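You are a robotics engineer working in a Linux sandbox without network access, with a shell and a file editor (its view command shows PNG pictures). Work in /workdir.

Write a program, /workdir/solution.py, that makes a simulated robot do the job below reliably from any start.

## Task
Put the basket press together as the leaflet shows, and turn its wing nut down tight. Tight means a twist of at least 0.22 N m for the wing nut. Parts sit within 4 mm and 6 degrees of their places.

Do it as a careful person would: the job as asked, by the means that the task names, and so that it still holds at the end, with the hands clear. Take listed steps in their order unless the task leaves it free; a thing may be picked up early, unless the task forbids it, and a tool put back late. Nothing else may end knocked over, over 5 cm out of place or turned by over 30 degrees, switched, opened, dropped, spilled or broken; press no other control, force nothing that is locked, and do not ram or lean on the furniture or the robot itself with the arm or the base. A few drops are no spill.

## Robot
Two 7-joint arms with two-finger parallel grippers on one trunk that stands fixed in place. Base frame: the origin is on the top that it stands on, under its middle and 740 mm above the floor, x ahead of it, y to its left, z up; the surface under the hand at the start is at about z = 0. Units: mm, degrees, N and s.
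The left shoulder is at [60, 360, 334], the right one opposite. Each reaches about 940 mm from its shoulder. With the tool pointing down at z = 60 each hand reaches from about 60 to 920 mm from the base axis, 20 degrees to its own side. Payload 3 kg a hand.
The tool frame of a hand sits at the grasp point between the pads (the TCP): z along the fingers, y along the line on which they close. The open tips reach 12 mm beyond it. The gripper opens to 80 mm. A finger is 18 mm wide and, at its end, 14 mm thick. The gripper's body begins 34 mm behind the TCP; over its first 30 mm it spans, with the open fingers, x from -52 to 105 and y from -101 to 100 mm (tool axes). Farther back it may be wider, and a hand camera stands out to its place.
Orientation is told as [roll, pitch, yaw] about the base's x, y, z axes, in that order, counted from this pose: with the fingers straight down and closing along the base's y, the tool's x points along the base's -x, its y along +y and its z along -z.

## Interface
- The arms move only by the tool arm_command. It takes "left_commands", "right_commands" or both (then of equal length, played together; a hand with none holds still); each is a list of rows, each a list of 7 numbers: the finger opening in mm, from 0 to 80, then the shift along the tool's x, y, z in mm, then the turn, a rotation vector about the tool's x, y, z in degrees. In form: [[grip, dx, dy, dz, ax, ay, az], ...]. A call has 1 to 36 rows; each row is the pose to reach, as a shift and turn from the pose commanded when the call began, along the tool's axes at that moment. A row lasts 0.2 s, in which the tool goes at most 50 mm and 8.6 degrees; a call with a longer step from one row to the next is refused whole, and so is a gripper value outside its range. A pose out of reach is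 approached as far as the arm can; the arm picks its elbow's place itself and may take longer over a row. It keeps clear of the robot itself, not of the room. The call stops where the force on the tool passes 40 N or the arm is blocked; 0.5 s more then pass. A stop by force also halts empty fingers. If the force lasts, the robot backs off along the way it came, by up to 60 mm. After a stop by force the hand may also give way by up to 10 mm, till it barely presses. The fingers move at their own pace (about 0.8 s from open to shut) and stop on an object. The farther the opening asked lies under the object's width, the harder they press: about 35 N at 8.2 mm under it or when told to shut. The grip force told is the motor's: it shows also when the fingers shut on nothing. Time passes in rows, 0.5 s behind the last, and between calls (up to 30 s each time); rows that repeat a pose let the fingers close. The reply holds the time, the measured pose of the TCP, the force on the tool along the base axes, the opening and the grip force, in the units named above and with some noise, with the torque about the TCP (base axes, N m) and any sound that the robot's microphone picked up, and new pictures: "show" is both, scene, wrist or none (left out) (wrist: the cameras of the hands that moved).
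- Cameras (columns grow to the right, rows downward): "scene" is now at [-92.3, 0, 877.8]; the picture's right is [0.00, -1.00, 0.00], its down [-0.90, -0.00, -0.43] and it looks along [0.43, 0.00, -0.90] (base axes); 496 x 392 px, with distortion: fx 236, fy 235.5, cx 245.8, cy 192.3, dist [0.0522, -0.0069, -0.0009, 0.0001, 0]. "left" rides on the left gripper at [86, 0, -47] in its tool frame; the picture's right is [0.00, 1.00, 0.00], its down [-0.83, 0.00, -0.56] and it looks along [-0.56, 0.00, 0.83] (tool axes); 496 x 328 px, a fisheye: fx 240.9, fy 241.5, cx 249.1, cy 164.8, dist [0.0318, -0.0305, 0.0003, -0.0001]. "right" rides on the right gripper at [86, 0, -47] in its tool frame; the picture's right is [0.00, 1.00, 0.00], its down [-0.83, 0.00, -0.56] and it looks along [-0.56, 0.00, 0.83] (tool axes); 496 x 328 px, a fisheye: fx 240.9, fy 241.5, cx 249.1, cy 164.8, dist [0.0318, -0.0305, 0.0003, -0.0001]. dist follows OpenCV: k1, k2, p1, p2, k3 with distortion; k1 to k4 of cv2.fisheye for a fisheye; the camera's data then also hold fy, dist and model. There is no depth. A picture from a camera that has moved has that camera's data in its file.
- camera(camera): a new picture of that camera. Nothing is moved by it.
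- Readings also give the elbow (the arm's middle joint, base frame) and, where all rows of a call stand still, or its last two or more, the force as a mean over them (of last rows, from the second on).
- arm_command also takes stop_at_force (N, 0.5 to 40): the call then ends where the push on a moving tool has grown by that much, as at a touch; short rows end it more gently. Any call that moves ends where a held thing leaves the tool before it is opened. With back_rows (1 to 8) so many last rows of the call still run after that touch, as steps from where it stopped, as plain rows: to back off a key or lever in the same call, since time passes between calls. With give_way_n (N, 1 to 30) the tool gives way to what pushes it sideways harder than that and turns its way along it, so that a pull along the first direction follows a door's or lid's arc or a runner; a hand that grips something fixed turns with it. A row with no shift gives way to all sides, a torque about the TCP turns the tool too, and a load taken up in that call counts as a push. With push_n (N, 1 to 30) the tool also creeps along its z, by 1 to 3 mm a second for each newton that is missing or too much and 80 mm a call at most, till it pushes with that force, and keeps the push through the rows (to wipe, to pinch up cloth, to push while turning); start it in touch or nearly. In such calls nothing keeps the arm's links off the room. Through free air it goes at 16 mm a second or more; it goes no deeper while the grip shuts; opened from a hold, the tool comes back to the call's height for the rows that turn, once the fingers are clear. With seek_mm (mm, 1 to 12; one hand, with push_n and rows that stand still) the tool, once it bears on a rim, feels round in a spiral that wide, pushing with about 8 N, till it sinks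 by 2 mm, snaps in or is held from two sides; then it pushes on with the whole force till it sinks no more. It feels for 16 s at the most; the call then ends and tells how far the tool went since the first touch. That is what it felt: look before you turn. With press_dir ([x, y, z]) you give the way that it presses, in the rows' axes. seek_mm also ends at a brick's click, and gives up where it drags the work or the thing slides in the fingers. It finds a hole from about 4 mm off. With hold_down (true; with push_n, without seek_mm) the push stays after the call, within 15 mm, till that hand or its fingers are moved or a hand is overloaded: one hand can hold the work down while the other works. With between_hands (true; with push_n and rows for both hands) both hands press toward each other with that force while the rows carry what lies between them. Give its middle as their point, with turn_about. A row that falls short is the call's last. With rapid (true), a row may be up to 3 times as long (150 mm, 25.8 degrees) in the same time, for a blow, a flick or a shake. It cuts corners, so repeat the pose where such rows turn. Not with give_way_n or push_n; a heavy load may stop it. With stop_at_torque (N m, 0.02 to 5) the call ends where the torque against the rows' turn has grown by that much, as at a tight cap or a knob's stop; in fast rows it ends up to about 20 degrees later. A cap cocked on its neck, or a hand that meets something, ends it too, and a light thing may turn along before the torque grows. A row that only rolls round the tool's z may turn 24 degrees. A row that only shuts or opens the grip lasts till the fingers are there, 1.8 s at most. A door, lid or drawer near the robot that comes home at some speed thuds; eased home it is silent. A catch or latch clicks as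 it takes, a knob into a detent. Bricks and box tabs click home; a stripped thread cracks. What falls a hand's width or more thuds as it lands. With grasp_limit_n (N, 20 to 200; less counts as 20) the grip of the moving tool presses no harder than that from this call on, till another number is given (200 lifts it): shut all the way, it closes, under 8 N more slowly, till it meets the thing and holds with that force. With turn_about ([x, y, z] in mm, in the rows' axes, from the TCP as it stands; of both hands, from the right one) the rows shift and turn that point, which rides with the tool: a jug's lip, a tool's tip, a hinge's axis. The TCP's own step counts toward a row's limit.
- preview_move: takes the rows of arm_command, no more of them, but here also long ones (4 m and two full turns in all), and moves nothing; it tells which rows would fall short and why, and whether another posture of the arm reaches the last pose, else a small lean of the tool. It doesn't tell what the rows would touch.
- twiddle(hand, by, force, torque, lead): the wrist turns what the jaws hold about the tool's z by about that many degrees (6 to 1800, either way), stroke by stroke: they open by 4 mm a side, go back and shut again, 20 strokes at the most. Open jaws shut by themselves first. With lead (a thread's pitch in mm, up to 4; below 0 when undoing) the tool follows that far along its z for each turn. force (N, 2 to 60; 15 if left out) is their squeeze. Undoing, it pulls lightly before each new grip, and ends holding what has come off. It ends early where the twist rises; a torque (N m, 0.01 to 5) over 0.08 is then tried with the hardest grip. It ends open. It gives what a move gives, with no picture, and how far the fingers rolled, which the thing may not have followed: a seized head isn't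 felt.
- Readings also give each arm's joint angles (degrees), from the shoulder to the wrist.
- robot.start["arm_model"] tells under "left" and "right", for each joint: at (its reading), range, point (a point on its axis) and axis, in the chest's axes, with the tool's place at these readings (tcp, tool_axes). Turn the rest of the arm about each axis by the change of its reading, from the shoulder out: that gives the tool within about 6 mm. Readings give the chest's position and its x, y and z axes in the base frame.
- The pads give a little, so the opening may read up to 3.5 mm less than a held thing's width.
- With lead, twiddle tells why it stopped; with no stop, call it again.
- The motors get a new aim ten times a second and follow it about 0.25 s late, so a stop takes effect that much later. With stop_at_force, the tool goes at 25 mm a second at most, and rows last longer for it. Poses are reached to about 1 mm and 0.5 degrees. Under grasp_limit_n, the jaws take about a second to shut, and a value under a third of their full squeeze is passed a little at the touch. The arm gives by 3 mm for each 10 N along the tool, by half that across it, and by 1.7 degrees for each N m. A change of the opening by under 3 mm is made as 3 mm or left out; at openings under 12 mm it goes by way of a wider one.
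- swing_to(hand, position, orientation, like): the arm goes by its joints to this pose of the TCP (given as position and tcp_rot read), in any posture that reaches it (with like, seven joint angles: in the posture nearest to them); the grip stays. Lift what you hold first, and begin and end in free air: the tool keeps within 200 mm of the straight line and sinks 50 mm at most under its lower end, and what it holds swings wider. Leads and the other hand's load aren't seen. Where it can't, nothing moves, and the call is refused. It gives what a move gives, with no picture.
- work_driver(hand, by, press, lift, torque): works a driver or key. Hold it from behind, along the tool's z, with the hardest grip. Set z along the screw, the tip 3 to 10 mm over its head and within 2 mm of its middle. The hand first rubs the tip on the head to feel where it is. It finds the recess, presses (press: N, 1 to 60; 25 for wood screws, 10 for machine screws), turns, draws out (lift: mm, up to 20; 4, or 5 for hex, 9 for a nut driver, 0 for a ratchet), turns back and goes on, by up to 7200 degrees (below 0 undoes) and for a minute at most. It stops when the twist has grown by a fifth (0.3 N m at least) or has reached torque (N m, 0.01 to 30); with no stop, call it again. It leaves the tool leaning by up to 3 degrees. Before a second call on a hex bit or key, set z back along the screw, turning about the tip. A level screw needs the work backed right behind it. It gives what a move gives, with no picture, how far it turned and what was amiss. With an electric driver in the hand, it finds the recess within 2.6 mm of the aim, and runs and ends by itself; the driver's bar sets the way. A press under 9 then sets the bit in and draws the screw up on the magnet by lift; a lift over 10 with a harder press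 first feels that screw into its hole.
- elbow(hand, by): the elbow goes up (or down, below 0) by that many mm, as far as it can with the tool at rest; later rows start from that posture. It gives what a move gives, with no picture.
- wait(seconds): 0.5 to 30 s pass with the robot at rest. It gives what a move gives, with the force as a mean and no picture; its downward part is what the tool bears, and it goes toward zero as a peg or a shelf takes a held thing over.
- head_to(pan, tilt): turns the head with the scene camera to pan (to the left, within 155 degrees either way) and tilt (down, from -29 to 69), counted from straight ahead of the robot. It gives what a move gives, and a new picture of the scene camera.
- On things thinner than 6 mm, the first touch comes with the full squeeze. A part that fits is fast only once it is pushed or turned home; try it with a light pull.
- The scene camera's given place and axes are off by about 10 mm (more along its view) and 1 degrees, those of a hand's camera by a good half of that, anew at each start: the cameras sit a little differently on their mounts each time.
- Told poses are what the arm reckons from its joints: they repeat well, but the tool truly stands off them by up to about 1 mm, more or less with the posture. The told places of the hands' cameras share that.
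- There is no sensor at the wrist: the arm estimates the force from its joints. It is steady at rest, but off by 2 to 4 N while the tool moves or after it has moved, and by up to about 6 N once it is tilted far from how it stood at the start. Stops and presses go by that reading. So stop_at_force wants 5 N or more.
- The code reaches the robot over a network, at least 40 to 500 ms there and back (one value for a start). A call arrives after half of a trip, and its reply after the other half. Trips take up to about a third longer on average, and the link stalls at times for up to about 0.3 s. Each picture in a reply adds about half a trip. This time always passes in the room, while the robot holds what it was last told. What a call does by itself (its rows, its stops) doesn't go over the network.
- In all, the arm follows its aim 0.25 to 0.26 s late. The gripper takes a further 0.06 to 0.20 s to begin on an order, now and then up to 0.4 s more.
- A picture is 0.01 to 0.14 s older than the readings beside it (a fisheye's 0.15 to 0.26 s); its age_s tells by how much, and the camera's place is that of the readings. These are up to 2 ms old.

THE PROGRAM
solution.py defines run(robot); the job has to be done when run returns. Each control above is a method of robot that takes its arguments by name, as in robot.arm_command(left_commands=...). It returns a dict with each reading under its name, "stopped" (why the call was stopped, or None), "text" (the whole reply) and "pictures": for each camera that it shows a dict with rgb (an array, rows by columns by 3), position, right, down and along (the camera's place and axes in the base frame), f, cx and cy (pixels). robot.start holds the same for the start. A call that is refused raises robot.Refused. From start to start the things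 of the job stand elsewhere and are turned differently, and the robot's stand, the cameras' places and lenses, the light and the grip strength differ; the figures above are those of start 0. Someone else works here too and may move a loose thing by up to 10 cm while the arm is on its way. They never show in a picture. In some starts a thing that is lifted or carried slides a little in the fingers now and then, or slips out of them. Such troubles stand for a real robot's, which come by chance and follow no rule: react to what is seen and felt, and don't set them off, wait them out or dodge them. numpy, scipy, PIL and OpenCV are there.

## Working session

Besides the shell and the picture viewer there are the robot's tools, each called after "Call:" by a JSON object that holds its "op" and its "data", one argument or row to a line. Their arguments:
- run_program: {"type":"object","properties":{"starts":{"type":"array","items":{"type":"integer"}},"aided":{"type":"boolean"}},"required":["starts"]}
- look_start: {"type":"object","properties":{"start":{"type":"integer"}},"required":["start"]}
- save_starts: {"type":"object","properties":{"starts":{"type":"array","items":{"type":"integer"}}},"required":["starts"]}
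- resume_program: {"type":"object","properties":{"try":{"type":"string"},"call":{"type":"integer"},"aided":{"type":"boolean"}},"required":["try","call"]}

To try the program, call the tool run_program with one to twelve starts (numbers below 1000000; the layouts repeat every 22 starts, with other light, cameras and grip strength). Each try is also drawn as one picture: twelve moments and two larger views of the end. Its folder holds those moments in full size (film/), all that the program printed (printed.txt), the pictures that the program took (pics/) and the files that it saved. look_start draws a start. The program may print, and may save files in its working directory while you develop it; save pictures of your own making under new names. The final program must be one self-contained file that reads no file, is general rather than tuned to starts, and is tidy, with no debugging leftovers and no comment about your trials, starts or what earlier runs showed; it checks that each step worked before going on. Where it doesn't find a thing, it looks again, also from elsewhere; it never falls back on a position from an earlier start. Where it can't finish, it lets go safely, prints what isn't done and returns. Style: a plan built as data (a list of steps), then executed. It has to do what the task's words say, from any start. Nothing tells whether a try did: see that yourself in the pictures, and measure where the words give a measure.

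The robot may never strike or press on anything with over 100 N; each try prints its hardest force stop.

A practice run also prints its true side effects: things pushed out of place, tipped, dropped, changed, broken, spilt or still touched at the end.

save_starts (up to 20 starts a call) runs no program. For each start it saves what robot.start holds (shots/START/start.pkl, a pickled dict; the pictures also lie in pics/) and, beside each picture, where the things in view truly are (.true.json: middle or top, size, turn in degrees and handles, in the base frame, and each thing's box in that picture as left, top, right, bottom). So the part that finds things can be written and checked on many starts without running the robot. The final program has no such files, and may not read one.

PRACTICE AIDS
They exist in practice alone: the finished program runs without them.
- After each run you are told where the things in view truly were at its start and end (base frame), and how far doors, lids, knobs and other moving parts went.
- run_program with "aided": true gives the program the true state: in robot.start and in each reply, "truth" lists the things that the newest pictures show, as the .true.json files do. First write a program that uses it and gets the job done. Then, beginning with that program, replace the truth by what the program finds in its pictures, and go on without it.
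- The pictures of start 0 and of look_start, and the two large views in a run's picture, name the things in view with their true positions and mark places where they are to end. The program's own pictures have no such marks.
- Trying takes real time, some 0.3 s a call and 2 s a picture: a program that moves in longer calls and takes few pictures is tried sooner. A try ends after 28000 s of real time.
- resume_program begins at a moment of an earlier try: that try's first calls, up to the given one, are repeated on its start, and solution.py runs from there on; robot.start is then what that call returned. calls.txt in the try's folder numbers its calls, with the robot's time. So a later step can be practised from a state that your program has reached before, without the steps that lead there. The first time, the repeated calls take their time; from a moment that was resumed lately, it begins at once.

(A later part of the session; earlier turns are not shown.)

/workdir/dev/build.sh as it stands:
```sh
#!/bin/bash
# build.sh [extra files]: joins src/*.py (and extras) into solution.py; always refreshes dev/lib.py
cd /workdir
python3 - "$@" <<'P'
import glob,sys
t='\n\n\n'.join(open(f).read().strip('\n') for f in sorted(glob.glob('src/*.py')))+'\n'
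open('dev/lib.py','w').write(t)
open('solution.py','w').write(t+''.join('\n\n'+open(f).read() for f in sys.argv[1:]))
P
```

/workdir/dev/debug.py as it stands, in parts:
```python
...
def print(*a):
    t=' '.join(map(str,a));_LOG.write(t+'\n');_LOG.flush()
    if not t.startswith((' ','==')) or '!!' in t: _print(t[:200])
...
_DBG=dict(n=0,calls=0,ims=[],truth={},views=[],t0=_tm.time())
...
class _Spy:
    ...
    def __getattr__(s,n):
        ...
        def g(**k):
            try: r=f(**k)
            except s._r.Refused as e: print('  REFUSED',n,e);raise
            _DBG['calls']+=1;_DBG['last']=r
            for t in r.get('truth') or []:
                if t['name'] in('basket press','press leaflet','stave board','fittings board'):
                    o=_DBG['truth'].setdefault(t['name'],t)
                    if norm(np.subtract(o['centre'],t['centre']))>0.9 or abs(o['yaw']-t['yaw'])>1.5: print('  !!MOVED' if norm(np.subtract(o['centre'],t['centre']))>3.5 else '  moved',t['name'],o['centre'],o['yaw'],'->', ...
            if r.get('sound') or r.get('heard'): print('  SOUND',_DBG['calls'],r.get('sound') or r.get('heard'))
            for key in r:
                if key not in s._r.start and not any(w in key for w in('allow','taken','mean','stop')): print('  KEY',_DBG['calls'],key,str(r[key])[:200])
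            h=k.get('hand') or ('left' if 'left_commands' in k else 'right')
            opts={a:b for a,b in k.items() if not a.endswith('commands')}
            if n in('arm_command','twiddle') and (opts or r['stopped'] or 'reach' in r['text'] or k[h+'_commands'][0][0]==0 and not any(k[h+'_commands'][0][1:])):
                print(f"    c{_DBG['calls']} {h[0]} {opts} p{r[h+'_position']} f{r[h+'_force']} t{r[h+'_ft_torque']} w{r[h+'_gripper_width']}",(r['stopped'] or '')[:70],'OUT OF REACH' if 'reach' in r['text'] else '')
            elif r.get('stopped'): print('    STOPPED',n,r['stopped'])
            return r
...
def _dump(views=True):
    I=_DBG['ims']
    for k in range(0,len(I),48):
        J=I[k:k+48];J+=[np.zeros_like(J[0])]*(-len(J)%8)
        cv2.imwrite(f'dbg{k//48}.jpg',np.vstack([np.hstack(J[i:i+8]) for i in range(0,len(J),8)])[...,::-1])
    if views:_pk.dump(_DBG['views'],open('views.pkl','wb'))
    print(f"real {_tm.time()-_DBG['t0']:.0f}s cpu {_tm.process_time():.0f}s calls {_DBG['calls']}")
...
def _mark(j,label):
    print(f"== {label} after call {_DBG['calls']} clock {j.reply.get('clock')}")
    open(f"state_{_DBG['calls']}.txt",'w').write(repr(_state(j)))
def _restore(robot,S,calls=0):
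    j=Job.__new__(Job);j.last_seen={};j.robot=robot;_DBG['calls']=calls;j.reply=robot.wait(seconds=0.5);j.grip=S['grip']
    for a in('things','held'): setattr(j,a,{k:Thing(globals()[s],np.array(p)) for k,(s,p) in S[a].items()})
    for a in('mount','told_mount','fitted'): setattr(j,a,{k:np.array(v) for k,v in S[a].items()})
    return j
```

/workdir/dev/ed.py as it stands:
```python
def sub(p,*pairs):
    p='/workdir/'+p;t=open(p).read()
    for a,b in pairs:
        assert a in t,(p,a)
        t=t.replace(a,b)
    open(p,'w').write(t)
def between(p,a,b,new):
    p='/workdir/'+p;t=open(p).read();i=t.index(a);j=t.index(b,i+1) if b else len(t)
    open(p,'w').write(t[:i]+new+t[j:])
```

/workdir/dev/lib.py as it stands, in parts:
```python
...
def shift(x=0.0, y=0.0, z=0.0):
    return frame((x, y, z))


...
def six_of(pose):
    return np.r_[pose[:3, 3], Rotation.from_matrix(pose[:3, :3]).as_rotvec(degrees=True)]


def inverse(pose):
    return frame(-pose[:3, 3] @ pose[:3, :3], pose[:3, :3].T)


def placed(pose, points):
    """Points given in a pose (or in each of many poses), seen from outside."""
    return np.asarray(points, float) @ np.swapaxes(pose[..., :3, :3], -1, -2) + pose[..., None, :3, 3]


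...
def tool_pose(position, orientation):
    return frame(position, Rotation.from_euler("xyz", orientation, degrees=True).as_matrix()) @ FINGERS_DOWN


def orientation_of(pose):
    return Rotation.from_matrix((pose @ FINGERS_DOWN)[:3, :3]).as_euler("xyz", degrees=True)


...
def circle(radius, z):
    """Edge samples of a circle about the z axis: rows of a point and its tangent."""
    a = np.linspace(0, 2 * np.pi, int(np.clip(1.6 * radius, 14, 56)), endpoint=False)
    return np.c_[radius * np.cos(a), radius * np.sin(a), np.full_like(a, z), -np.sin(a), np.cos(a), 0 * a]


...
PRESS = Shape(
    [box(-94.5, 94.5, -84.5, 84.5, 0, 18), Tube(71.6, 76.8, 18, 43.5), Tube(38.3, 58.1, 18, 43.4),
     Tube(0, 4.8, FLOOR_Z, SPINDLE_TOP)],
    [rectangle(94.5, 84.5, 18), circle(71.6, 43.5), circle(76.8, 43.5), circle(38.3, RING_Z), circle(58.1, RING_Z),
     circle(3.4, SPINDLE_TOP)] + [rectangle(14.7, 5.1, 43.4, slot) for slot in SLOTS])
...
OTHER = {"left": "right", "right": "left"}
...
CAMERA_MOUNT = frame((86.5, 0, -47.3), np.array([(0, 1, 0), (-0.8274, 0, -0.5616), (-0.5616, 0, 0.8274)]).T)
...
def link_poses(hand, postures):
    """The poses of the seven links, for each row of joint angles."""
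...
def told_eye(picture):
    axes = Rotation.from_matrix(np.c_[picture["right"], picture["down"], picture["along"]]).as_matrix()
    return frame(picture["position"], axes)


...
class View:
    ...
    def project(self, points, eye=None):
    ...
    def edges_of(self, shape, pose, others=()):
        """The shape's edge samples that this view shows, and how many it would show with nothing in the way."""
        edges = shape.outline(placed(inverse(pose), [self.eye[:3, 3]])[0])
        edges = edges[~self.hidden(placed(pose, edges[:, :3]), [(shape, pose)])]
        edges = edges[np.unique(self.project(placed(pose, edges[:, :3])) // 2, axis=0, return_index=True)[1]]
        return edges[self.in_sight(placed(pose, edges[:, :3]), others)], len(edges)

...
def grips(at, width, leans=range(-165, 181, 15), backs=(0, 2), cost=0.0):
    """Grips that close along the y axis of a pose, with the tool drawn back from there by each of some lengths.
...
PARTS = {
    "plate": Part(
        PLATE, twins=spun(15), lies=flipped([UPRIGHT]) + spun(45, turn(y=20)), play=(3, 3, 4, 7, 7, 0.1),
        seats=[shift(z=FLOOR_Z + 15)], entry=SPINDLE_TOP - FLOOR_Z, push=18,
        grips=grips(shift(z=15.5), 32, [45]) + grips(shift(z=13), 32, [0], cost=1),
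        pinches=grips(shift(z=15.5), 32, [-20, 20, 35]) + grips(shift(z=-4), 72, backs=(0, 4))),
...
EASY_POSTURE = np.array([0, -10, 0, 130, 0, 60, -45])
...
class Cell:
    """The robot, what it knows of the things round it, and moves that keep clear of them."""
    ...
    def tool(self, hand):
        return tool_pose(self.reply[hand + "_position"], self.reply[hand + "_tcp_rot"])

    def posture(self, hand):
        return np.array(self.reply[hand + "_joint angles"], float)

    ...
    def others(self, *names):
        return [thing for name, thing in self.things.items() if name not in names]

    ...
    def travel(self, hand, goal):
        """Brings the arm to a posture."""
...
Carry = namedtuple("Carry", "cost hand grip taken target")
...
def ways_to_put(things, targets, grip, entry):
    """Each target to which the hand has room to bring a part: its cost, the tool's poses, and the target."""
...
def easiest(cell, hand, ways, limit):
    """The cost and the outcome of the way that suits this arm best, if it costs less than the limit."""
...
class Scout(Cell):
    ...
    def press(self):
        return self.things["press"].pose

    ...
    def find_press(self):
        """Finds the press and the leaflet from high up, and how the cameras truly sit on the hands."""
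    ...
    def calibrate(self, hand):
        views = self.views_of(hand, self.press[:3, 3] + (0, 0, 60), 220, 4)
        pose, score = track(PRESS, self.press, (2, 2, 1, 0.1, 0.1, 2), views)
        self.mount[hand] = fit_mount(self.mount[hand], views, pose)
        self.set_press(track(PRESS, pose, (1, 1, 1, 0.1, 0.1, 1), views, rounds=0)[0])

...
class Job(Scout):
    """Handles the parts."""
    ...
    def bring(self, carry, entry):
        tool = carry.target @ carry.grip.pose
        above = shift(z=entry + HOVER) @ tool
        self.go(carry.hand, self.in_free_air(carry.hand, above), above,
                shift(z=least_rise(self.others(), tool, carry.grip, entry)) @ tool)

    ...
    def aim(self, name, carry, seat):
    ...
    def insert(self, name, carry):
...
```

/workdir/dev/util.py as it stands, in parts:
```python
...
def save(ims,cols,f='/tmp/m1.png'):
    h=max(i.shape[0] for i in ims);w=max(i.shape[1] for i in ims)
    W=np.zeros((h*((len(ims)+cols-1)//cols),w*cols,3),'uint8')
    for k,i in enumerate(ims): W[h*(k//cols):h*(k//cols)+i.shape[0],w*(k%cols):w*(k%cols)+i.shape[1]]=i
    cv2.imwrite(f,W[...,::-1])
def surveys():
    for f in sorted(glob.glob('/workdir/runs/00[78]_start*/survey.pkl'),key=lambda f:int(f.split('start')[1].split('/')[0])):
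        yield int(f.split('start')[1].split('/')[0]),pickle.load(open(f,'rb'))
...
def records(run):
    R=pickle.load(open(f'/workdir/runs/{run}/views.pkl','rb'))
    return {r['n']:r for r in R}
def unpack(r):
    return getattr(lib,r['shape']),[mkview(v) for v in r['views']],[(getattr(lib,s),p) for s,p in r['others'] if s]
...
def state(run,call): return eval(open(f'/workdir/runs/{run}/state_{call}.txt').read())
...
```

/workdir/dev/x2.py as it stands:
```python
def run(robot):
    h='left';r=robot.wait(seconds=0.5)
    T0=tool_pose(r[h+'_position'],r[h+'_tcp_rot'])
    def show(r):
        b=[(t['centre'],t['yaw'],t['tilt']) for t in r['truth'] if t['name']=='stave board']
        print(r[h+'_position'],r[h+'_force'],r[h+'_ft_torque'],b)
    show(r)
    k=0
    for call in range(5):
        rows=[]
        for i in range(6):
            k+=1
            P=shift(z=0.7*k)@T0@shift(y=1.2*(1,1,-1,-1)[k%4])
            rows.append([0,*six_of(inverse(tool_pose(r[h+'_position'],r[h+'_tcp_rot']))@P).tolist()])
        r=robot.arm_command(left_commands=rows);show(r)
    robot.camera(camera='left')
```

View /tmp/m1.png

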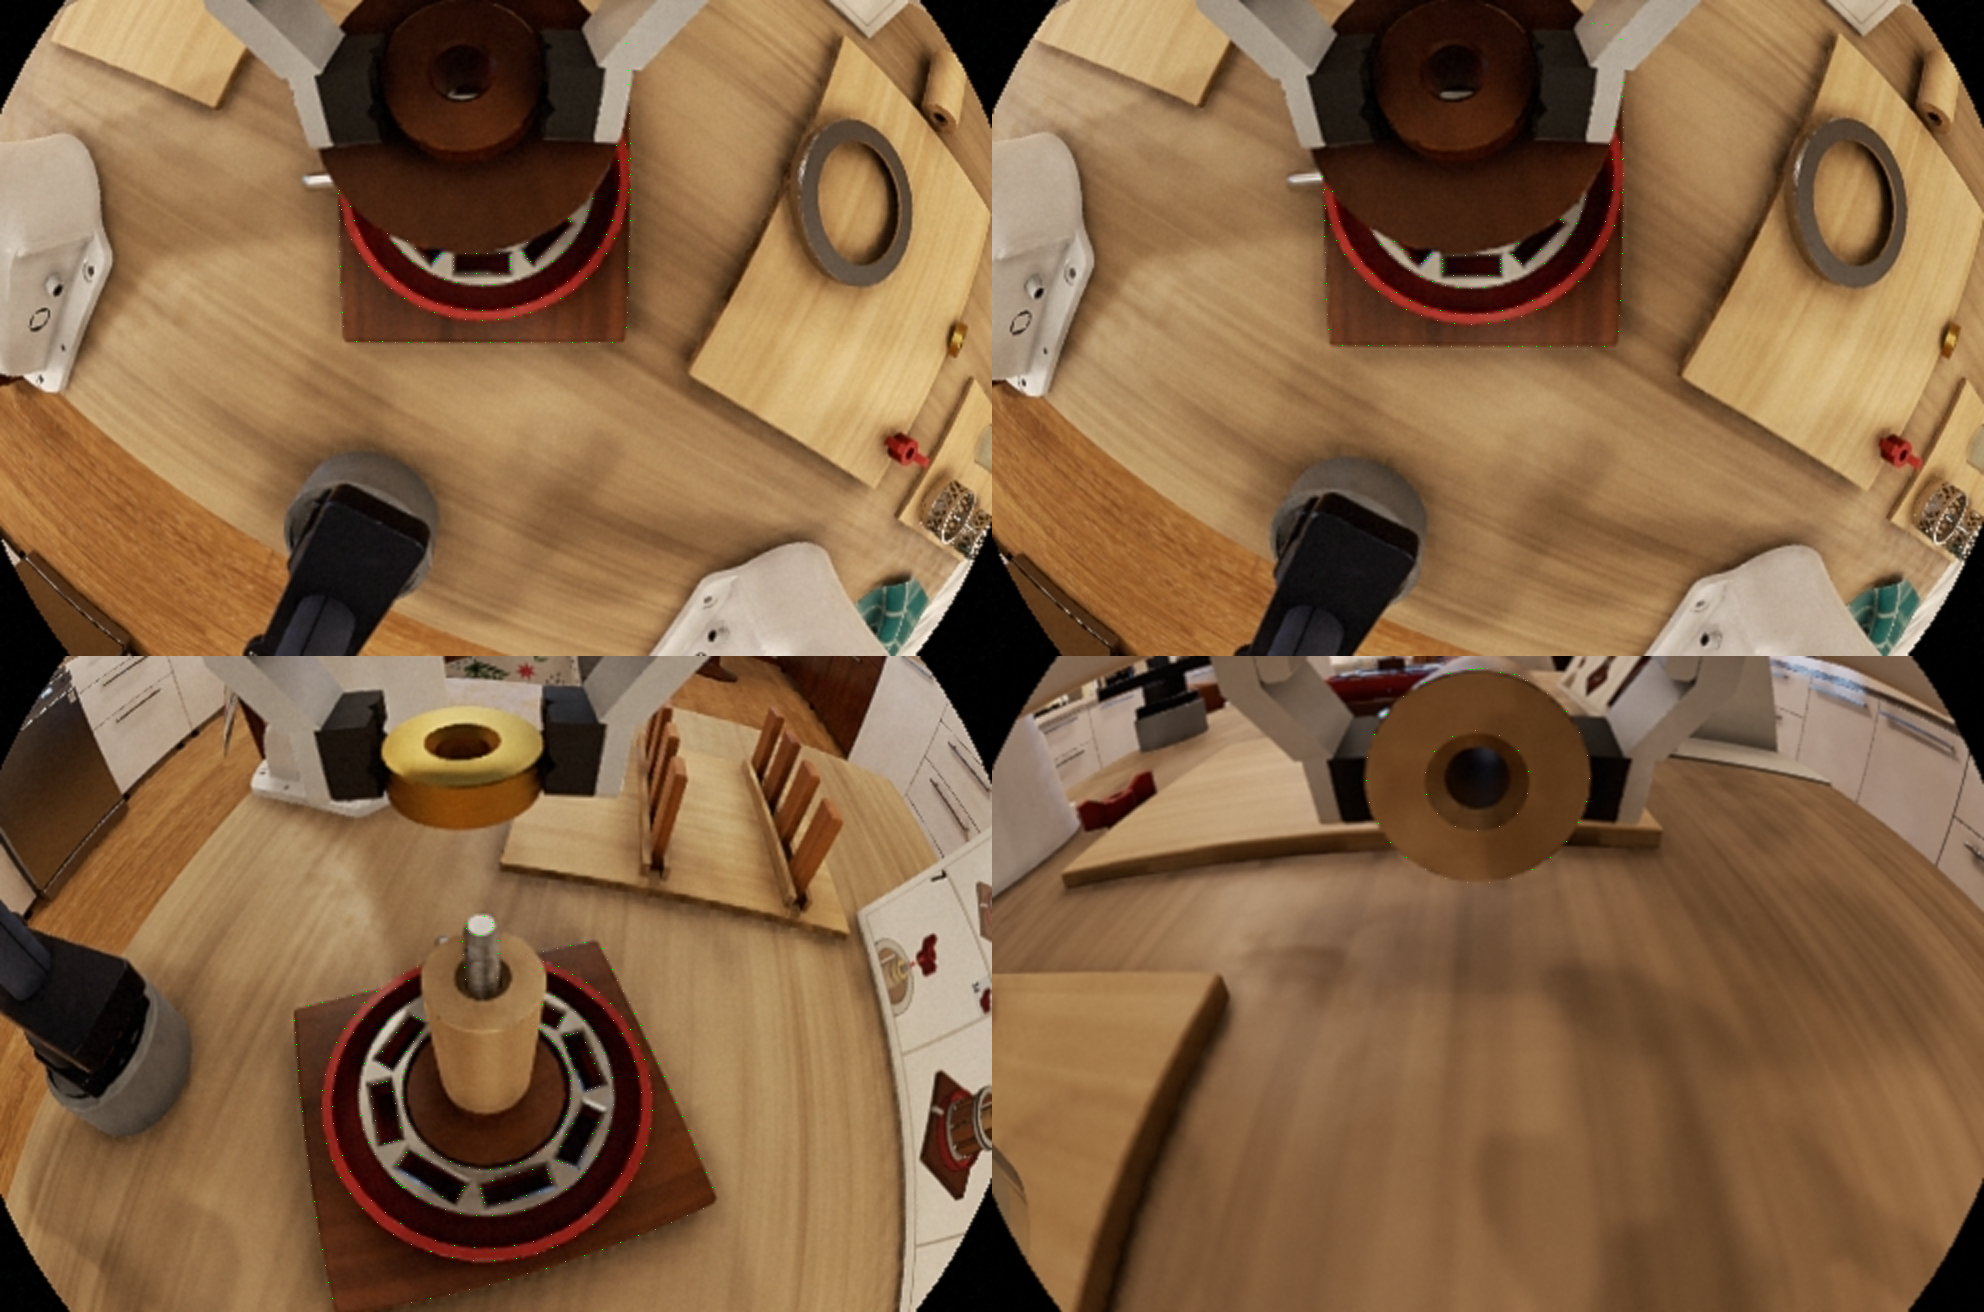

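```bash
cd /workdir && python3 - <<'E'
import sys;sys.path.insert(0,'dev')
from ed import *
sub('dev/debug.py',("except s._r.Refused as e: print('  REFUSED',n,e);raise","except s._r.Refused as e: _DBG['calls']+=0;print('  REFUSED',n,e,'from',_DBG['last'].get(str(k.get('hand'))+'_joint angles'),'to',np.round(k.get('like',0)).tolist(),np.round(k.get('position',0)).tolist());raise"))
S=open('runs/014_start2/state_261.txt').read()
open('dev/x2.py','w').write('S='+S+'''
def run(robot):
    import traceback
    j=_restore(_Spy(robot),S,261)
    try:
        g=PARTS['nut'].grips[3];h='right'
        print('posture',j.posture(h),j.tool(h)[:3,3])
        cost,t=easiest(j,h,ways_to_put(j.others(),[j.press@s@w for s in PARTS['nut'].seats for w in PARTS['nut'].twins],g,14),30)
        c=Carry(0,h,g,None,t)
        try:j.bring(c,14)
        except Trouble as e:
            print(e)
            j.travel(h,EASY_POSTURE);j.bring(c,14)
        j.aim('nut',c,inverse(j.press)@t)
        print('posture',j.posture(h),j.tool(h)[:3,3])
    except Exception as e: print('FAILED',repr(e),[f.name+':'+str(f.lineno) for f in traceback.extract_tb(e.__traceback__)])
    _mark(j,'end');_dump()
''')
E
dev/build.sh dev/debug.py dev/x2.py
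```

```text
(no output)
```

Call:
{"op": "resume_program", "data": {
  "try": "runs/014_start2",
  "call": 261,
  "aided": true
}}

```text
start 2: the program ran to its end; ended at 462 s after 11 calls; force stops 0; side effects: press nut is still touched; picture: runs/015_start2/film.png
truly, at the start (base frame, mm): basket press middle [231.0, 47.0, 77.0], turned -151.0 degrees; oak stave middle [429.0, 435.0, 53.0], turned -89.0 degrees; oak stave middle [431.0, 377.0, 53.0], turned -89.0 degrees; oak stave middle [432.0, 319.0, 53.0], turned -89.0 degrees; oak stave middle [434.0, 261.0, 53.0], turned -89.0 degrees; oak stave middle [309.0, 432.0, 53.0], turned -89.0 degrees; oak stave middle [311.0, 374.0, 53.0], turned -89.0 degrees; oak stave middle [312.0, 316.0, 53.0], turned -89.0 degrees; oak stave middle [314.0, 258.0, 53.0], turned -89.0 degrees; pressing plate middle [177.0, -156.0, 21.0], turned 67.0 degrees; steel hoop middle [366.0, -188.0, 17.0], turned -180.0 degrees; pressing block middle [531.0, -244.0, 18.0], turned -90.0 degrees; brass collar middle [357.0, -378.0, 12.0], turned 179.0 degrees; wing nut middle [244.0, -365.0, 24.0], turned 96.0 degrees; stave board middle [342.0, 346.0, 12.0], turned -89.0 degrees; press leaflet middle [606.0, 55.0, 133.0], turned -90.0 degrees
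truly, at the end (base frame, mm): basket press middle [231.0, 47.0, 77.0], turned -151.0 degrees; oak stave middle [429.0, 435.0, 53.0], turned -89.0 degrees; oak stave middle [431.0, 377.0, 53.0], turned -89.0 degrees; oak stave middle [432.0, 319.0, 53.0], turned -89.0 degrees; oak stave middle [434.0, 261.0, 53.0], turned -89.0 degrees; oak stave middle [309.0, 432.0, 53.0], turned -89.0 degrees; oak stave middle [311.0, 374.0, 53.0], turned -89.0 degrees; oak stave middle [312.0, 316.0, 53.0], turned -89.0 degrees; oak stave middle [314.0, 258.0, 53.0], turned -89.0 degrees; pressing plate middle [236.0, 37.0, 45.0], turned 47.0 degrees; steel hoop middle [366.0, -188.0, 17.0], turned -180.0 degrees; pressing block middle [236.0, 38.0, 95.0], turned -136.0 degrees; brass collar middle [236.0, 38.0, 135.0], turned 13.0 degrees; wing nut middle [236.0, 37.0, 179.0], turned 15.0 degrees; fittings board middle [344.0, -252.0, 5.0], turned -89.0 degrees; stave board middle [342.0, 346.0, 12.0], turned -89.0 degrees
posture [  40.5    7.6  -55.2  166.  -146.7  -11.6  -53.7] [ 242.7 -363.7   71.6]
the right arm may not go on: it found no way there; nothing moved
posture [ 52.3  -5.   14.1 148.7   2.1  36.6 -40.7] [235.9  38.  186.7]
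real 642s cpu 3s calls 271
```

```bash
cd /workdir/runs && cat $(ls -d 015*)/log.txt | cut -c1-250
```

```text
posture [  40.5    7.6  -55.2  166.  -146.7  -11.6  -53.7] [ 242.7 -363.7   71.6]
  REFUSED swing_to it found no way there; nothing moved from [40.5, 7.6, -55.2, 166.0, -146.7, -11.6, -53.7] to [47.0, -1.0, -21.0, 157.0, -72.0, 15.0, -47.0] [414.0, -154.0, 133.0]
the right arm may not go on: it found no way there; nothing moved
  #1 check_hold NUT 0.68 at [235.   42.  204.4] tilt 0.5 d [-0.1  0.  -0.   0.2 -0.   0. ] err [-1.   3.  -2.6] true tilt 1
  #2 aim PRESS 0.93 at [234.8  38.2  -0.7] tilt 0.3 d [-0.1 -0.6 -0.7 -0.   0.3  0. ] 
  #3 check_hold NUT 0.64 at [235.4  40.6 177.6] tilt 0.5 d [-0.1  0.   0.   0.  -0.1  0. ] err [-0.6  3.6 -2.4] true tilt 1
  #4 aim PRESS 0.93 at [234.7  38.5  -0.6] tilt 0.4 d [-0.   0.3 -0.6 -0.   0.4  0. ] 
posture [ 52.3  -5.   14.1 148.7   2.1  36.6 -40.7] [235.9  38.  186.7]
== end after call 271 clock 461.9
real 642s cpu 3s calls 271
```

```bash
cd /workdir/dev && cat > /tmp/a.py <<'E'
from util import *
R=records('014_start2');R5=records('015_start2')
ims=[]
for r in (R[8],R[68],R5[3]):
    sh,V,oth=unpack(r);v=V[0];sc=4
    im=cv2.resize(v.rgb,None,fx=sc,fy=sc,interpolation=cv2.INTER_CUBIC)
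    im=(255*(im/255.)**0.7).astype('uint8')
    pts=[placed(v.tool,v.own[0][0].edges[:,:3])]
    if sh is not PRESS: pts.append(placed(r['pose'],v.edges_of(sh,r['pose'])[0][:,:3]))
    for u,w in (v.project(np.vstack(pts))+.5)*sc-.5: cv2.circle(im,(int(round(u)),int(round(w))),1,(0,255,0),-1)
    ims.append(im[215*sc:,90*sc:410*sc][::-1,::-1])
    print({k:x for k,x in v.lens.items() if k!='rgb'},six_of(inverse(CAMERA_MOUNT)@inverse(v.tool)@v.eye))
save(ims,1)
E
OMP_NUM_THREADS=1 PYTHONPATH=$PYTHONPATH:/workdir/dev python3 /tmp/a.py
```

```text
{'position': array([280.7, -41.7, 259.8]), 'right': array([-0.87, -0.5 , -0.  ]), 'down': array([-0.45,  0.78,  0.43]), 'along': array([-0.21,  0.37, -0.9 ]), 'f': 240.9, 'cx': 249.1, 'cy': 164.8, 'fy': 241.5, 'dist': array([ 0.03, -0.03,  0.  , -0.  ]), 'model': 'fisheye', 'age_s': 0.225} [-6.96 -2.56  6.21  0.27  0.53  0.11]
{'position': array([257.3, -43.4, 227.7]), 'right': array([-0.96, -0.26,  0.01]), 'down': array([-0.22,  0.81,  0.54]), 'along': array([-0.15,  0.52, -0.84]), 'f': 240.9, 'cx': 249.1, 'cy': 164.8, 'fy': 241.5, 'dist': array([ 0.03, -0.03,  0.  , -0.  ]), 'model': 'fisheye', 'age_s': 0.211} [-6.96 -2.56  6.21  0.27  0.53  0.11]
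{'position': array([257.3, -43.7, 235.4]), 'right': array([-0.97, -0.26,  0.01]), 'down': array([-0.21,  0.8 ,  0.56]), 'along': array([-0.15,  0.54, -0.83]), 'f': 240.9, 'cx': 249.1, 'cy': 164.8, 'fy': 241.5, 'dist': array([ 0.03, -0.03,  0.  , -0.  ]), 'model': 'fisheye', 'age_s': 0.217} [-6.96 -2.56  6.21  0.27  0.53  0.11]
```

View /tmp/m1.png

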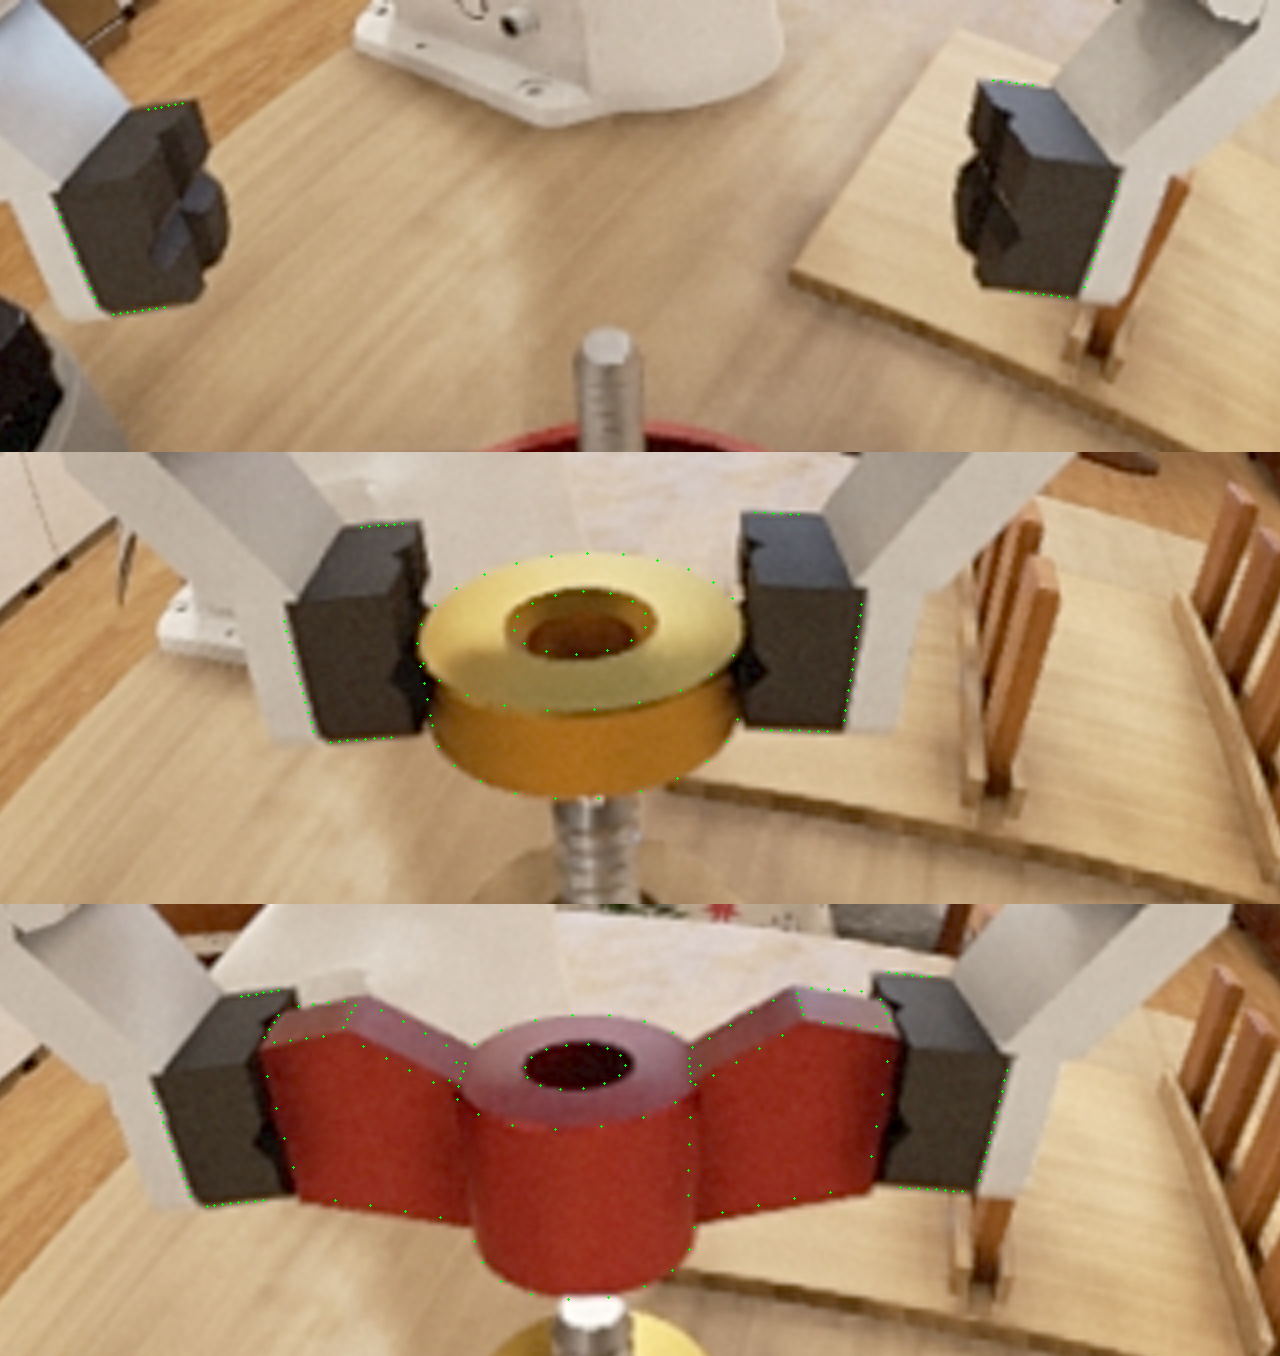

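```bash
cd /workdir/dev && cat > /tmp/a.py <<'E'
from util import *
from scipy.optimize import least_squares
R=records('014_start2');R5=records('015_start2')
def back(v,X,Y,Y0,axis,val):
    px=np.array([410-(X+.5)/4-.5,328-(Y-Y0+.5)/4-.5])
    def P(a): return np.insert(a,axis,val)
    a=least_squares(lambda a:v.project(placed(v.tool,[P(a)]))[0]-px,[0.,0.]).x
    return P(a)
v=unpack(R5[3])[1][0]
for n,p in dict(Ltopin=(345,1030),Ltopout=(262,1048),Lbotout=(300,1202),Lbothub=(470,1226),Lslope=(457,1095),Rtopin=(803,1020),Rtopout=(900,1032),Rbotout=(872,1190),Rbothub=(695,1222),Rslope=(700,1090)).items(): print(n,back(v,*p,904,0,4))
for n,p in dict(Lback=(365,995),Rback=(793,987)).items(): print(n,back(v,*p,904,0,-4))
for n,p in dict(hl=(463,1068),hr=(695,1068),il=(523,1065),ir=(636,1065)).items(): print(n,back(v,*p,904,0,0))
for z in (0.5,1.5):
  for n,p in dict(ht=(580,1015),hb=(580,1128),it=(580,1041),ib=(580,1090)).items(): print(n,back(v,*p,904,2,z))
print('bottom',back(v,585,1298,904,0,12.3))
v=unpack(R[68])[1][0]
print('collar',v.tool[:3,3],[t['centre'] for t in v.truth if 'collar' in t['name']],[t for t in v.truth if 'collar' in t['name']])
for n,p in dict(l=(419,640),r=(745,630),il=(504,628),ir=(658,622)).items(): print(n,back(v,*p,452,0,0))
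for z in (2.5,3.5):
  for n,p in dict(t=(580,552),b=(585,713),it=(580,588),ib=(585,661)).items(): print(n,back(v,*p,452,2,z))
print('bottom',back(v,588,798,452,0,16))
print([t for t in unpack(R5[3])[1][0].truth if 'nut' in t['name']])
E
OMP_NUM_THREADS=1 PYTHONPATH=$PYTHONPATH:/workdir/dev python3 /tmp/a.py
```

```text
Ltopin [ 4.   20.24 -4.26]
Ltopout [ 4.   28.57 -3.49]
Lbotout [ 4.   29.1  14.73]
Lbothub [ 4.   11.56 19.22]
Lslope [ 4.   10.83  3.6 ]
Rtopin [  4.   -20.57  -3.89]
Rtopout [  4.   -29.47  -3.33]
Rbotout [  4.   -29.41  14.56]
Rbothub [  4.   -11.66  19.21]
Rslope [  4.   -11.69   3.71]
Lback [-4.   20.21 -4.29]
Rback [ -4.   -20.65  -3.79]
hl [ 0.   10.75  2.79]
hr [  0.   -11.38   3.45]
il [0.   4.95 2.81]
ir [ 0.   -5.79  3.13]
ht [-6.28 -0.27  0.5 ]
hb [16.23 -1.44  0.5 ]
it [-0.16 -0.59  0.5 ]
ib [ 9.73 -1.1   0.5 ]
ht [-8.5 -0.1  1.5]
hb [14.56 -1.3   1.5 ]
it [-2.23 -0.43  1.5 ]
ib [ 7.9  -0.96  1.5 ]
bottom [12.3  -0.6  22.37]
collar [235.3   39.14 177.93] [[235.0, 38.0, 170.0]] [{'name': 'brass collar', 'centre': [235.0, 38.0, 170.0], 'size': [32.0, 32.0, 10.0], 'yaw': 14.0, 'tilt': 1, 'foot_top_z': [165.0, 175.0]}]
l [ 0.   15.44  5.15]
r [  0.   -16.23   4.9 ]
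il [0.   6.92 4.38]
ir [ 0.   -7.87  4.14]
t [-13.66   0.22   2.5 ]
b [18.75 -1.87  2.5 ]
it [-4.53 -0.27  2.5 ]
ib [10.33 -1.47  2.5 ]
t [-15.94   0.38   3.5 ]
b [17.22 -1.75  3.5 ]
it [-6.6  -0.11  3.5 ]
ib [ 8.6  -1.35  3.5 ]
bottom [16.   -1.48 13.43]
[{'name': 'wing nut', 'centre': [236.0, 37.0, 180.0], 'size': [58.0, 24.0, 27.0], 'yaw': 15.0, 'tilt': 1, 'foot_top_z': [166.0, 193.0]}]
```

```bash
cd /workdir && python3 - <<'E'
S=open('runs/015_start2/state_271.txt').read()
open('dev/x2.py','w').write('S='+S+'''
def run(robot):
    import traceback
    j=_restore(_Spy(robot),S,271);h='right'
    np.set_printoptions(precision=2)
    j.reply=j.robot.wait(seconds=2)
    C=j.tool(h);C0=C.copy()
    for d,n in [((0,0,30),3),((20,0,0),2),((-20,0,0),2),((0,20,0),2),((0,-20,0),2),((0,0,-30),3),((2,0,0),1),((-2,0,0),1),((0,1,0),1),((0,-1,0),1),((0,0,20),20),((0,0,-20),20)]:
        T=shift(*d)@C;six=six_of(inverse(C)@T)
        j.reply=j.robot.arm_command(right_commands=[[0,*(six*min(1,k/n)).tolist()] for k in range(1,n+2)]);C=T
        out=[(j.tool(h)-C)[:3,3]];rot=six_of(inverse(C)@j.tool(h))[3:]
        r=j.robot.camera(camera=h);out.append((told_eye(r['pictures'][h])@inverse(j.told_mount[h])-C)[:3,3])
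        for s in (0.5,0.5,2):
            j.reply=j.robot.wait(seconds=s);out.append((j.tool(h)-C)[:3,3])
        print(' ',d,*out,'rot',rot,six_of(inverse(C)@j.tool(h))[3:],j.reply[h+'_force'])
    print(r['text'][:300],list(r))
    _mark(j,'end');_dump()
''')
E
dev/build.sh dev/debug.py dev/x2.py; tail -3 runs/015_start2/calls.txt
```

```text
269 460.3 s arm_command
270 460.5 s camera
271 461.9 s arm_command
```

Call:
{"op": "resume_program", "data": {
  "try": "runs/015_start2",
  "call": 271,
  "aided": true
}}

```text
start 2: the program ran to its end; ended at 550 s after 62 calls; force stops 0; side effects: press nut is still touched; picture: runs/016_start2/film.png
truly, at the start (base frame, mm): basket press middle [231.0, 47.0, 77.0], turned -151.0 degrees; oak stave middle [429.0, 435.0, 53.0], turned -89.0 degrees; oak stave middle [431.0, 377.0, 53.0], turned -89.0 degrees; oak stave middle [432.0, 319.0, 53.0], turned -89.0 degrees; oak stave middle [434.0, 261.0, 53.0], turned -89.0 degrees; oak stave middle [309.0, 432.0, 53.0], turned -89.0 degrees; oak stave middle [311.0, 374.0, 53.0], turned -89.0 degrees; oak stave middle [312.0, 316.0, 53.0], turned -89.0 degrees; oak stave middle [314.0, 258.0, 53.0], turned -89.0 degrees; pressing plate middle [177.0, -156.0, 21.0], turned 67.0 degrees; steel hoop middle [366.0, -188.0, 17.0], turned -180.0 degrees; pressing block middle [531.0, -244.0, 18.0], turned -90.0 degrees; brass collar middle [357.0, -378.0, 12.0], turned 179.0 degrees; wing nut middle [244.0, -365.0, 24.0], turned 96.0 degrees; stave board middle [342.0, 346.0, 12.0], turned -89.0 degrees; press leaflet middle [606.0, 55.0, 133.0], turned -90.0 degrees
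truly, at the end (base frame, mm): basket press middle [231.0, 47.0, 77.0], turned -151.0 degrees; oak stave middle [429.0, 435.0, 53.0], turned -89.0 degrees; oak stave middle [431.0, 377.0, 53.0], turned -89.0 degrees; oak stave middle [432.0, 319.0, 53.0], turned -89.0 degrees; oak stave middle [434.0, 261.0, 53.0], turned -89.0 degrees; oak stave middle [309.0, 432.0, 53.0], turned -89.0 degrees; oak stave middle [311.0, 374.0, 53.0], turned -89.0 degrees; oak stave middle [312.0, 316.0, 53.0], turned -89.0 degrees; oak stave middle [314.0, 258.0, 53.0], turned -89.0 degrees; pressing plate middle [236.0, 37.0, 45.0], turned 47.0 degrees; steel hoop middle [366.0, -188.0, 17.0], turned -180.0 degrees; pressing block middle [236.0, 38.0, 95.0], turned -136.0 degrees; brass collar middle [236.0, 38.0, 135.0], turned 13.0 degrees; wing nut middle [236.0, 38.0, 179.0], turned 15.0 degrees; fittings board middle [344.0, -252.0, 5.0], turned -89.0 degrees; stave board middle [342.0, 346.0, 12.0], turned -89.0 degrees
taken ['stopped', 'text', 'taken', 'truth', 'pictures']
real 198s cpu 1s calls 333
```

```bash
cd /workdir/runs && cat $(ls -d 016*)/log.txt | cut -c1-700
```

```text
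  (0, 0, 30) [ 0.   0.3 -0.8] [-0.19  2.51 -0.54] [ 0.1  0.4 -0.8] [ 0.1  0.4 -0.8] [ 0.1  0.4 -0.8] rot [0. 0. 0.] [0. 0. 0.] [2.0, -1.5, -1.9]
  (20, 0, 0) [-0.6  0.4 -0.4] [-1.17  2.56 -0.2 ] [-0.7  0.3 -0.4] [-0.7  0.3 -0.3] [-0.7  0.3 -0.3] rot [ 0.5  0.1 -0.1] [ 0.5  0.1 -0.1] [0.5, 0.5, -1.8]
  (-20, 0, 0) [-0.2  0.3 -0.5] [-0.56  2.26 -0.4 ] [-0.2  0.4 -0.5] [-0.2  0.4 -0.5] [-0.2  0.4 -0.5] rot [0.5 0.1 0. ] [ 0.5  0.1 -0.1] [1.5, 0.3, -1.3]
  (0, 20, 0) [-0.6  0.3 -0.5] [-1.15  2.17 -0.49] [-0.6  0.2 -0.6] [-0.6  0.2 -0.6] [-0.6  0.2 -0.6] rot [ 0.5  0.1 -0.1] [ 0.5  0.1 -0.1] [1.7, -1.0, 0.1]
  (0, -20, 0) [-0.1  0.6 -0.5] [-0.66  2.85 -0.53] [-0.1  0.7 -0.5] [-0.1  0.7 -0.5] [-0.1  0.7 -0.6] rot [0.5 0.1 0. ] [0.5 0.1 0. ] [1.0, -0.6, -2.6]
  (0, 0, -30) [-0.5  0.3 -0.9] [-1.    2.34 -0.81] [-0.5  0.3 -0.8] [-0.5  0.3 -0.8] [-0.5  0.3 -0.8] rot [ 0.5  0.1 -0.1] [ 0.5  0.1 -0.1] [0.7, 0.3, -1.2]
  (2, 0, 0) [ 0.1  0.6 -0.8] [-0.47  2.65 -0.81] [ 0.   0.6 -0.8] [ 0.   0.6 -0.8] [ 0.   0.6 -0.8] rot [0.5 0.1 0. ] [ 0.5  0.1 -0.1] [0.9, -0.7, -0.7]
  (-2, 0, 0) [-0.4  0.2 -0.2] [-0.45  2.26 -0.5 ] [-0.4  0.2 -0.2] [-0.4  0.2 -0.2] [-0.4  0.2 -0.2] rot [ 0.5  0.1 -0.1] [ 0.5  0.1 -0.1] [1.1, -0.3, -0.6]
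  (0, 1, 0) [-0.6  0.3 -0.5] [-0.65  2.16 -0.72] [-0.5  0.3 -0.5] [-0.5  0.3 -0.5] [-0.5  0.3 -0.5] rot [ 0.5  0.1 -0.1] [ 0.5  0.1 -0.1] [2.3, -1.0, -0.8]
  (0, -1, 0) [-0.4  0.2 -0.3] [-0.67  2.06 -0.39] [-0.4  0.3 -0.3] [-0.4  0.3 -0.3] [-0.4  0.3 -0.3] rot [ 0.5  0.1 -0.1] [ 0.5  0.1 -0.1] [2.7, -0.8, -1.2]
  (0, 0, 20) [-0.6  0.3 -0.5] [-0.96  2.26 -0.3 ] [-0.7  0.2 -0.6] [-0.7  0.3 -0.6] [-0.7  0.2 -0.6] rot [ 0.5  0.1 -0.1] [ 0.5  0.1 -0.1] [1.1, -1.5, -1.0]
  (0, 0, -20) [-0.2  0.1 -0.4] [-0.45  2.35 -0.22] [-0.2  0.2 -0.3] [-0.2  0.2 -0.3] [-0.2  0.2 -0.3] rot [ 0.5  0.1 -0.1] [ 0.5  0.1 -0.1] [2.5, -0.5, -1.5]
taken ['stopped', 'text', 'taken', 'truth', 'pictures']
== end after call 333 clock 549.8
real 198s cpu 1s calls 333
```

```bash
cd /workdir/dev && cat x_survey.py && cat > /tmp/a.py <<'E'
from util import *
for s,D in list(surveys())[:3]:
    print(s,D['data'][0].keys())
    st=D['start']
    for h in OTHER:
        T=tool_pose(st[h+'_position'],st[h+'_tcp_rot']);p=st['pictures'][h]
        print(h,st[h+'_position'],st[h+'_tcp_rot'],six_of(inverse(CAMERA_MOUNT)@inverse(T)@told_eye(p)),[repr(p[k].tolist()) for k in('position','right','down','along')])
S=state('015_start2',271)
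for h in OTHER: print(six_of(inverse(CAMERA_MOUNT)@np.array(S['told_mount'][h])))
E
OMP_NUM_THREADS=1 PYTHONPATH=$PYTHONPATH:/workdir/dev python3 /tmp/a.py; ls ../runs/016_start2 ../runs/016_start2/pics | head -30; cat ../runs/016_start2/pics/*001*.json | head -50
```

```text
import pickle
def run(robot):
    c=Cell(robot); data=[]
    v=View(robot.start['pictures']['scene'])
    for name,sh,rests,area,sp in (('press',PRESS,[turn(z=a) for a in range(0,180,10)],(120,480,-240,160),[5,5,.1,.1,.1,4]),('leaflet',LEAFLET,[turn(z=a) for a in range(-9,10,3)],(480,720,-240,160),[8,8,.1,.1,.1,2])):
        c.things[name]=Thing(sh,max([track(sh,p,sp,[v]) for p in search(sh,rests,area,[v],3,4.)],key=lambda r:r[1])[0])
    P=c.things['press'].pose[:3,3]+(0,0,60)
    def see(h,tag,*a):
        T=viewpoint(*a)
        try:
            q,cost=c.choose_posture(h,[T]); c.go(h,T)
        except Trouble as e:
            print('TROUBLE',h,tag,a,e); return
        r=robot.camera(camera=h)
        data.append(dict(h=h,tag=tag,pic=r['pictures'][h],w=c.opening(h),told=c.told_mount[h],truth=r['truth']))
    for h,s in (('left',-1),('right',1)):
        for hd,lean,d in ((0,10,230),(60*s,35,200),(120*s,15,230),(-20*s,-15,220)): see(h,'press',P,d,hd,lean)
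        if h=='left':
            for t,hd,lean in (((350,170,50),0,10),((350,330,50),0,-15),((370,280,50),-90,15)): see(h,'rack',t,260,hd,lean)
        else:
            for t,lean in (((250,-230,10),-10),((430,-250,10),10),((440,-460,10),5),((250,-460,10),-15)): see(h,'parts',t,300,0,lean)
    c.travel('right',PARKED)
    pickle.dump(dict(data=data,start=robot.start),open('survey.pkl','wb'))
0 dict_keys(['h', 'tag', 'pic', 'w', 'told', 'truth'])
left [649.6, 218.4, 330.8] [0.0, 0.0, 0.1] [ 0.35 -0.34  0.5  -0.    0.02  0.05] ['[563.1, 218.6, 377.5]', '[-0.0012, 1.0, 0.0009]', '[0.8274, 0.0005, 0.5616]', '[0.5616, 0.0014, -0.8274]']
right [489.3, -276.0, 328.1] [0.0, 0.0, 0.0] [0.   2.1  1.18 0.   0.05 0.1 ] ['[405.2, -276.0, 375.6]', '[0.0009, 1.0, 0.0017]', '[0.8274, -0.0018, 0.5616]', '[0.5616, 0.001, -0.8274]']
1 dict_keys(['h', 'tag', 'pic', 'w', 'told', 'truth'])
left [485.4, 4.4, 323.1] [0.0, -0.2, 0.0] [-0.5   0.49  0.46 -0.01 -0.   -0.02] ['[399.4, 3.9, 370.0]', '[-0.0002, 1.0, -0.0002]', '[0.8254, 0.0003, 0.5646]', '[0.5646, -0.0001, -0.8254]']
right [457.0, -407.8, 340.8] [-0.1, -0.1, 0.2] [ 1.22  0.38  0.31 -0.02 -0.09  0.02] ['[370.9, -406.8, 387.9]', '[-0.0024, 1.0, -0.0028]', '[0.8262, 0.0035, 0.5634]', '[0.5634, -0.001, -0.8262]']
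2 dict_keys(['h', 'tag', 'pic', 'w', 'told', 'truth'])
left [538.8, 387.8, 318.4] [0.0, 0.0, 0.0] [-0.6  -4.33  0.69 -0.02 -0.   -0.01] ['[449.1, 387.2, 362.7]', '[-0.0001, 1.0, -0.0001]', '[0.8272, 0.0001, 0.5619]', '[0.5619, -0.0001, -0.8272]']
right [577.6, -217.5, 354.8] [0.0, 0.0, 0.0] [ 0.9  -0.05 -0.28  0.02 -0.01  0.01] ['[490.9, -216.6, 402.3]', '[0.0002, 1.0, 0.0]', '[0.8276, -0.0002, 0.5614]', '[0.5614, -0.0001, -0.8276]']
[-0.6  -4.33  0.69 -0.02 -0.   -0.01]
[ 0.9  -0.05 -0.28  0.02 -0.01  0.01]
../runs/016_start2:
calls.txt
film
film.png
log.txt
pics
printed.txt
solution.py
state_333.txt
views.pkl

../runs/016_start2/pics:
315_right.json
315_right.png
321_right.json
321_right.png
326_right.json
326_right.png
331_right.json
331_right.png
336_right.json
336_right.png
342_right.json
342_right.png
347_right.json
347_right.png
352_right.json
352_right.png
357_right.json
357_right.pngcat: '../runs/016_start2/pics/*001*.json': No such file or directory
```

```bash
cd /workdir && cat > dev/x2.py <<'E'
def run(robot):
    j=Job(_Spy(robot));np.set_printoptions(precision=2)
    look=Cell.look
    def l(self,h):
        v=look(self,h);E=told_eye(v.lens);T=self.tool(h)
        print(' ',h[0],T[:3,3].round(),orientation_of(T).round(),'tool',(inverse(T)@E)[:3,3],'base',(E-T@CAMERA_MOUNT)[:3,3],six_of(inverse(T@CAMERA_MOUNT)@E)[3:],'fk',(link_poses(h,self.posture(h))[0,6]-T)[:3,3])
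        return v
    Cell.look=l
    j.look('left');j.look('right')
    j.find_press();j.calibrate('left');j.calibrate('right')
    _dump()
E
dev/build.sh dev/debug.py dev/x2.py
```

```text
(no output)
```

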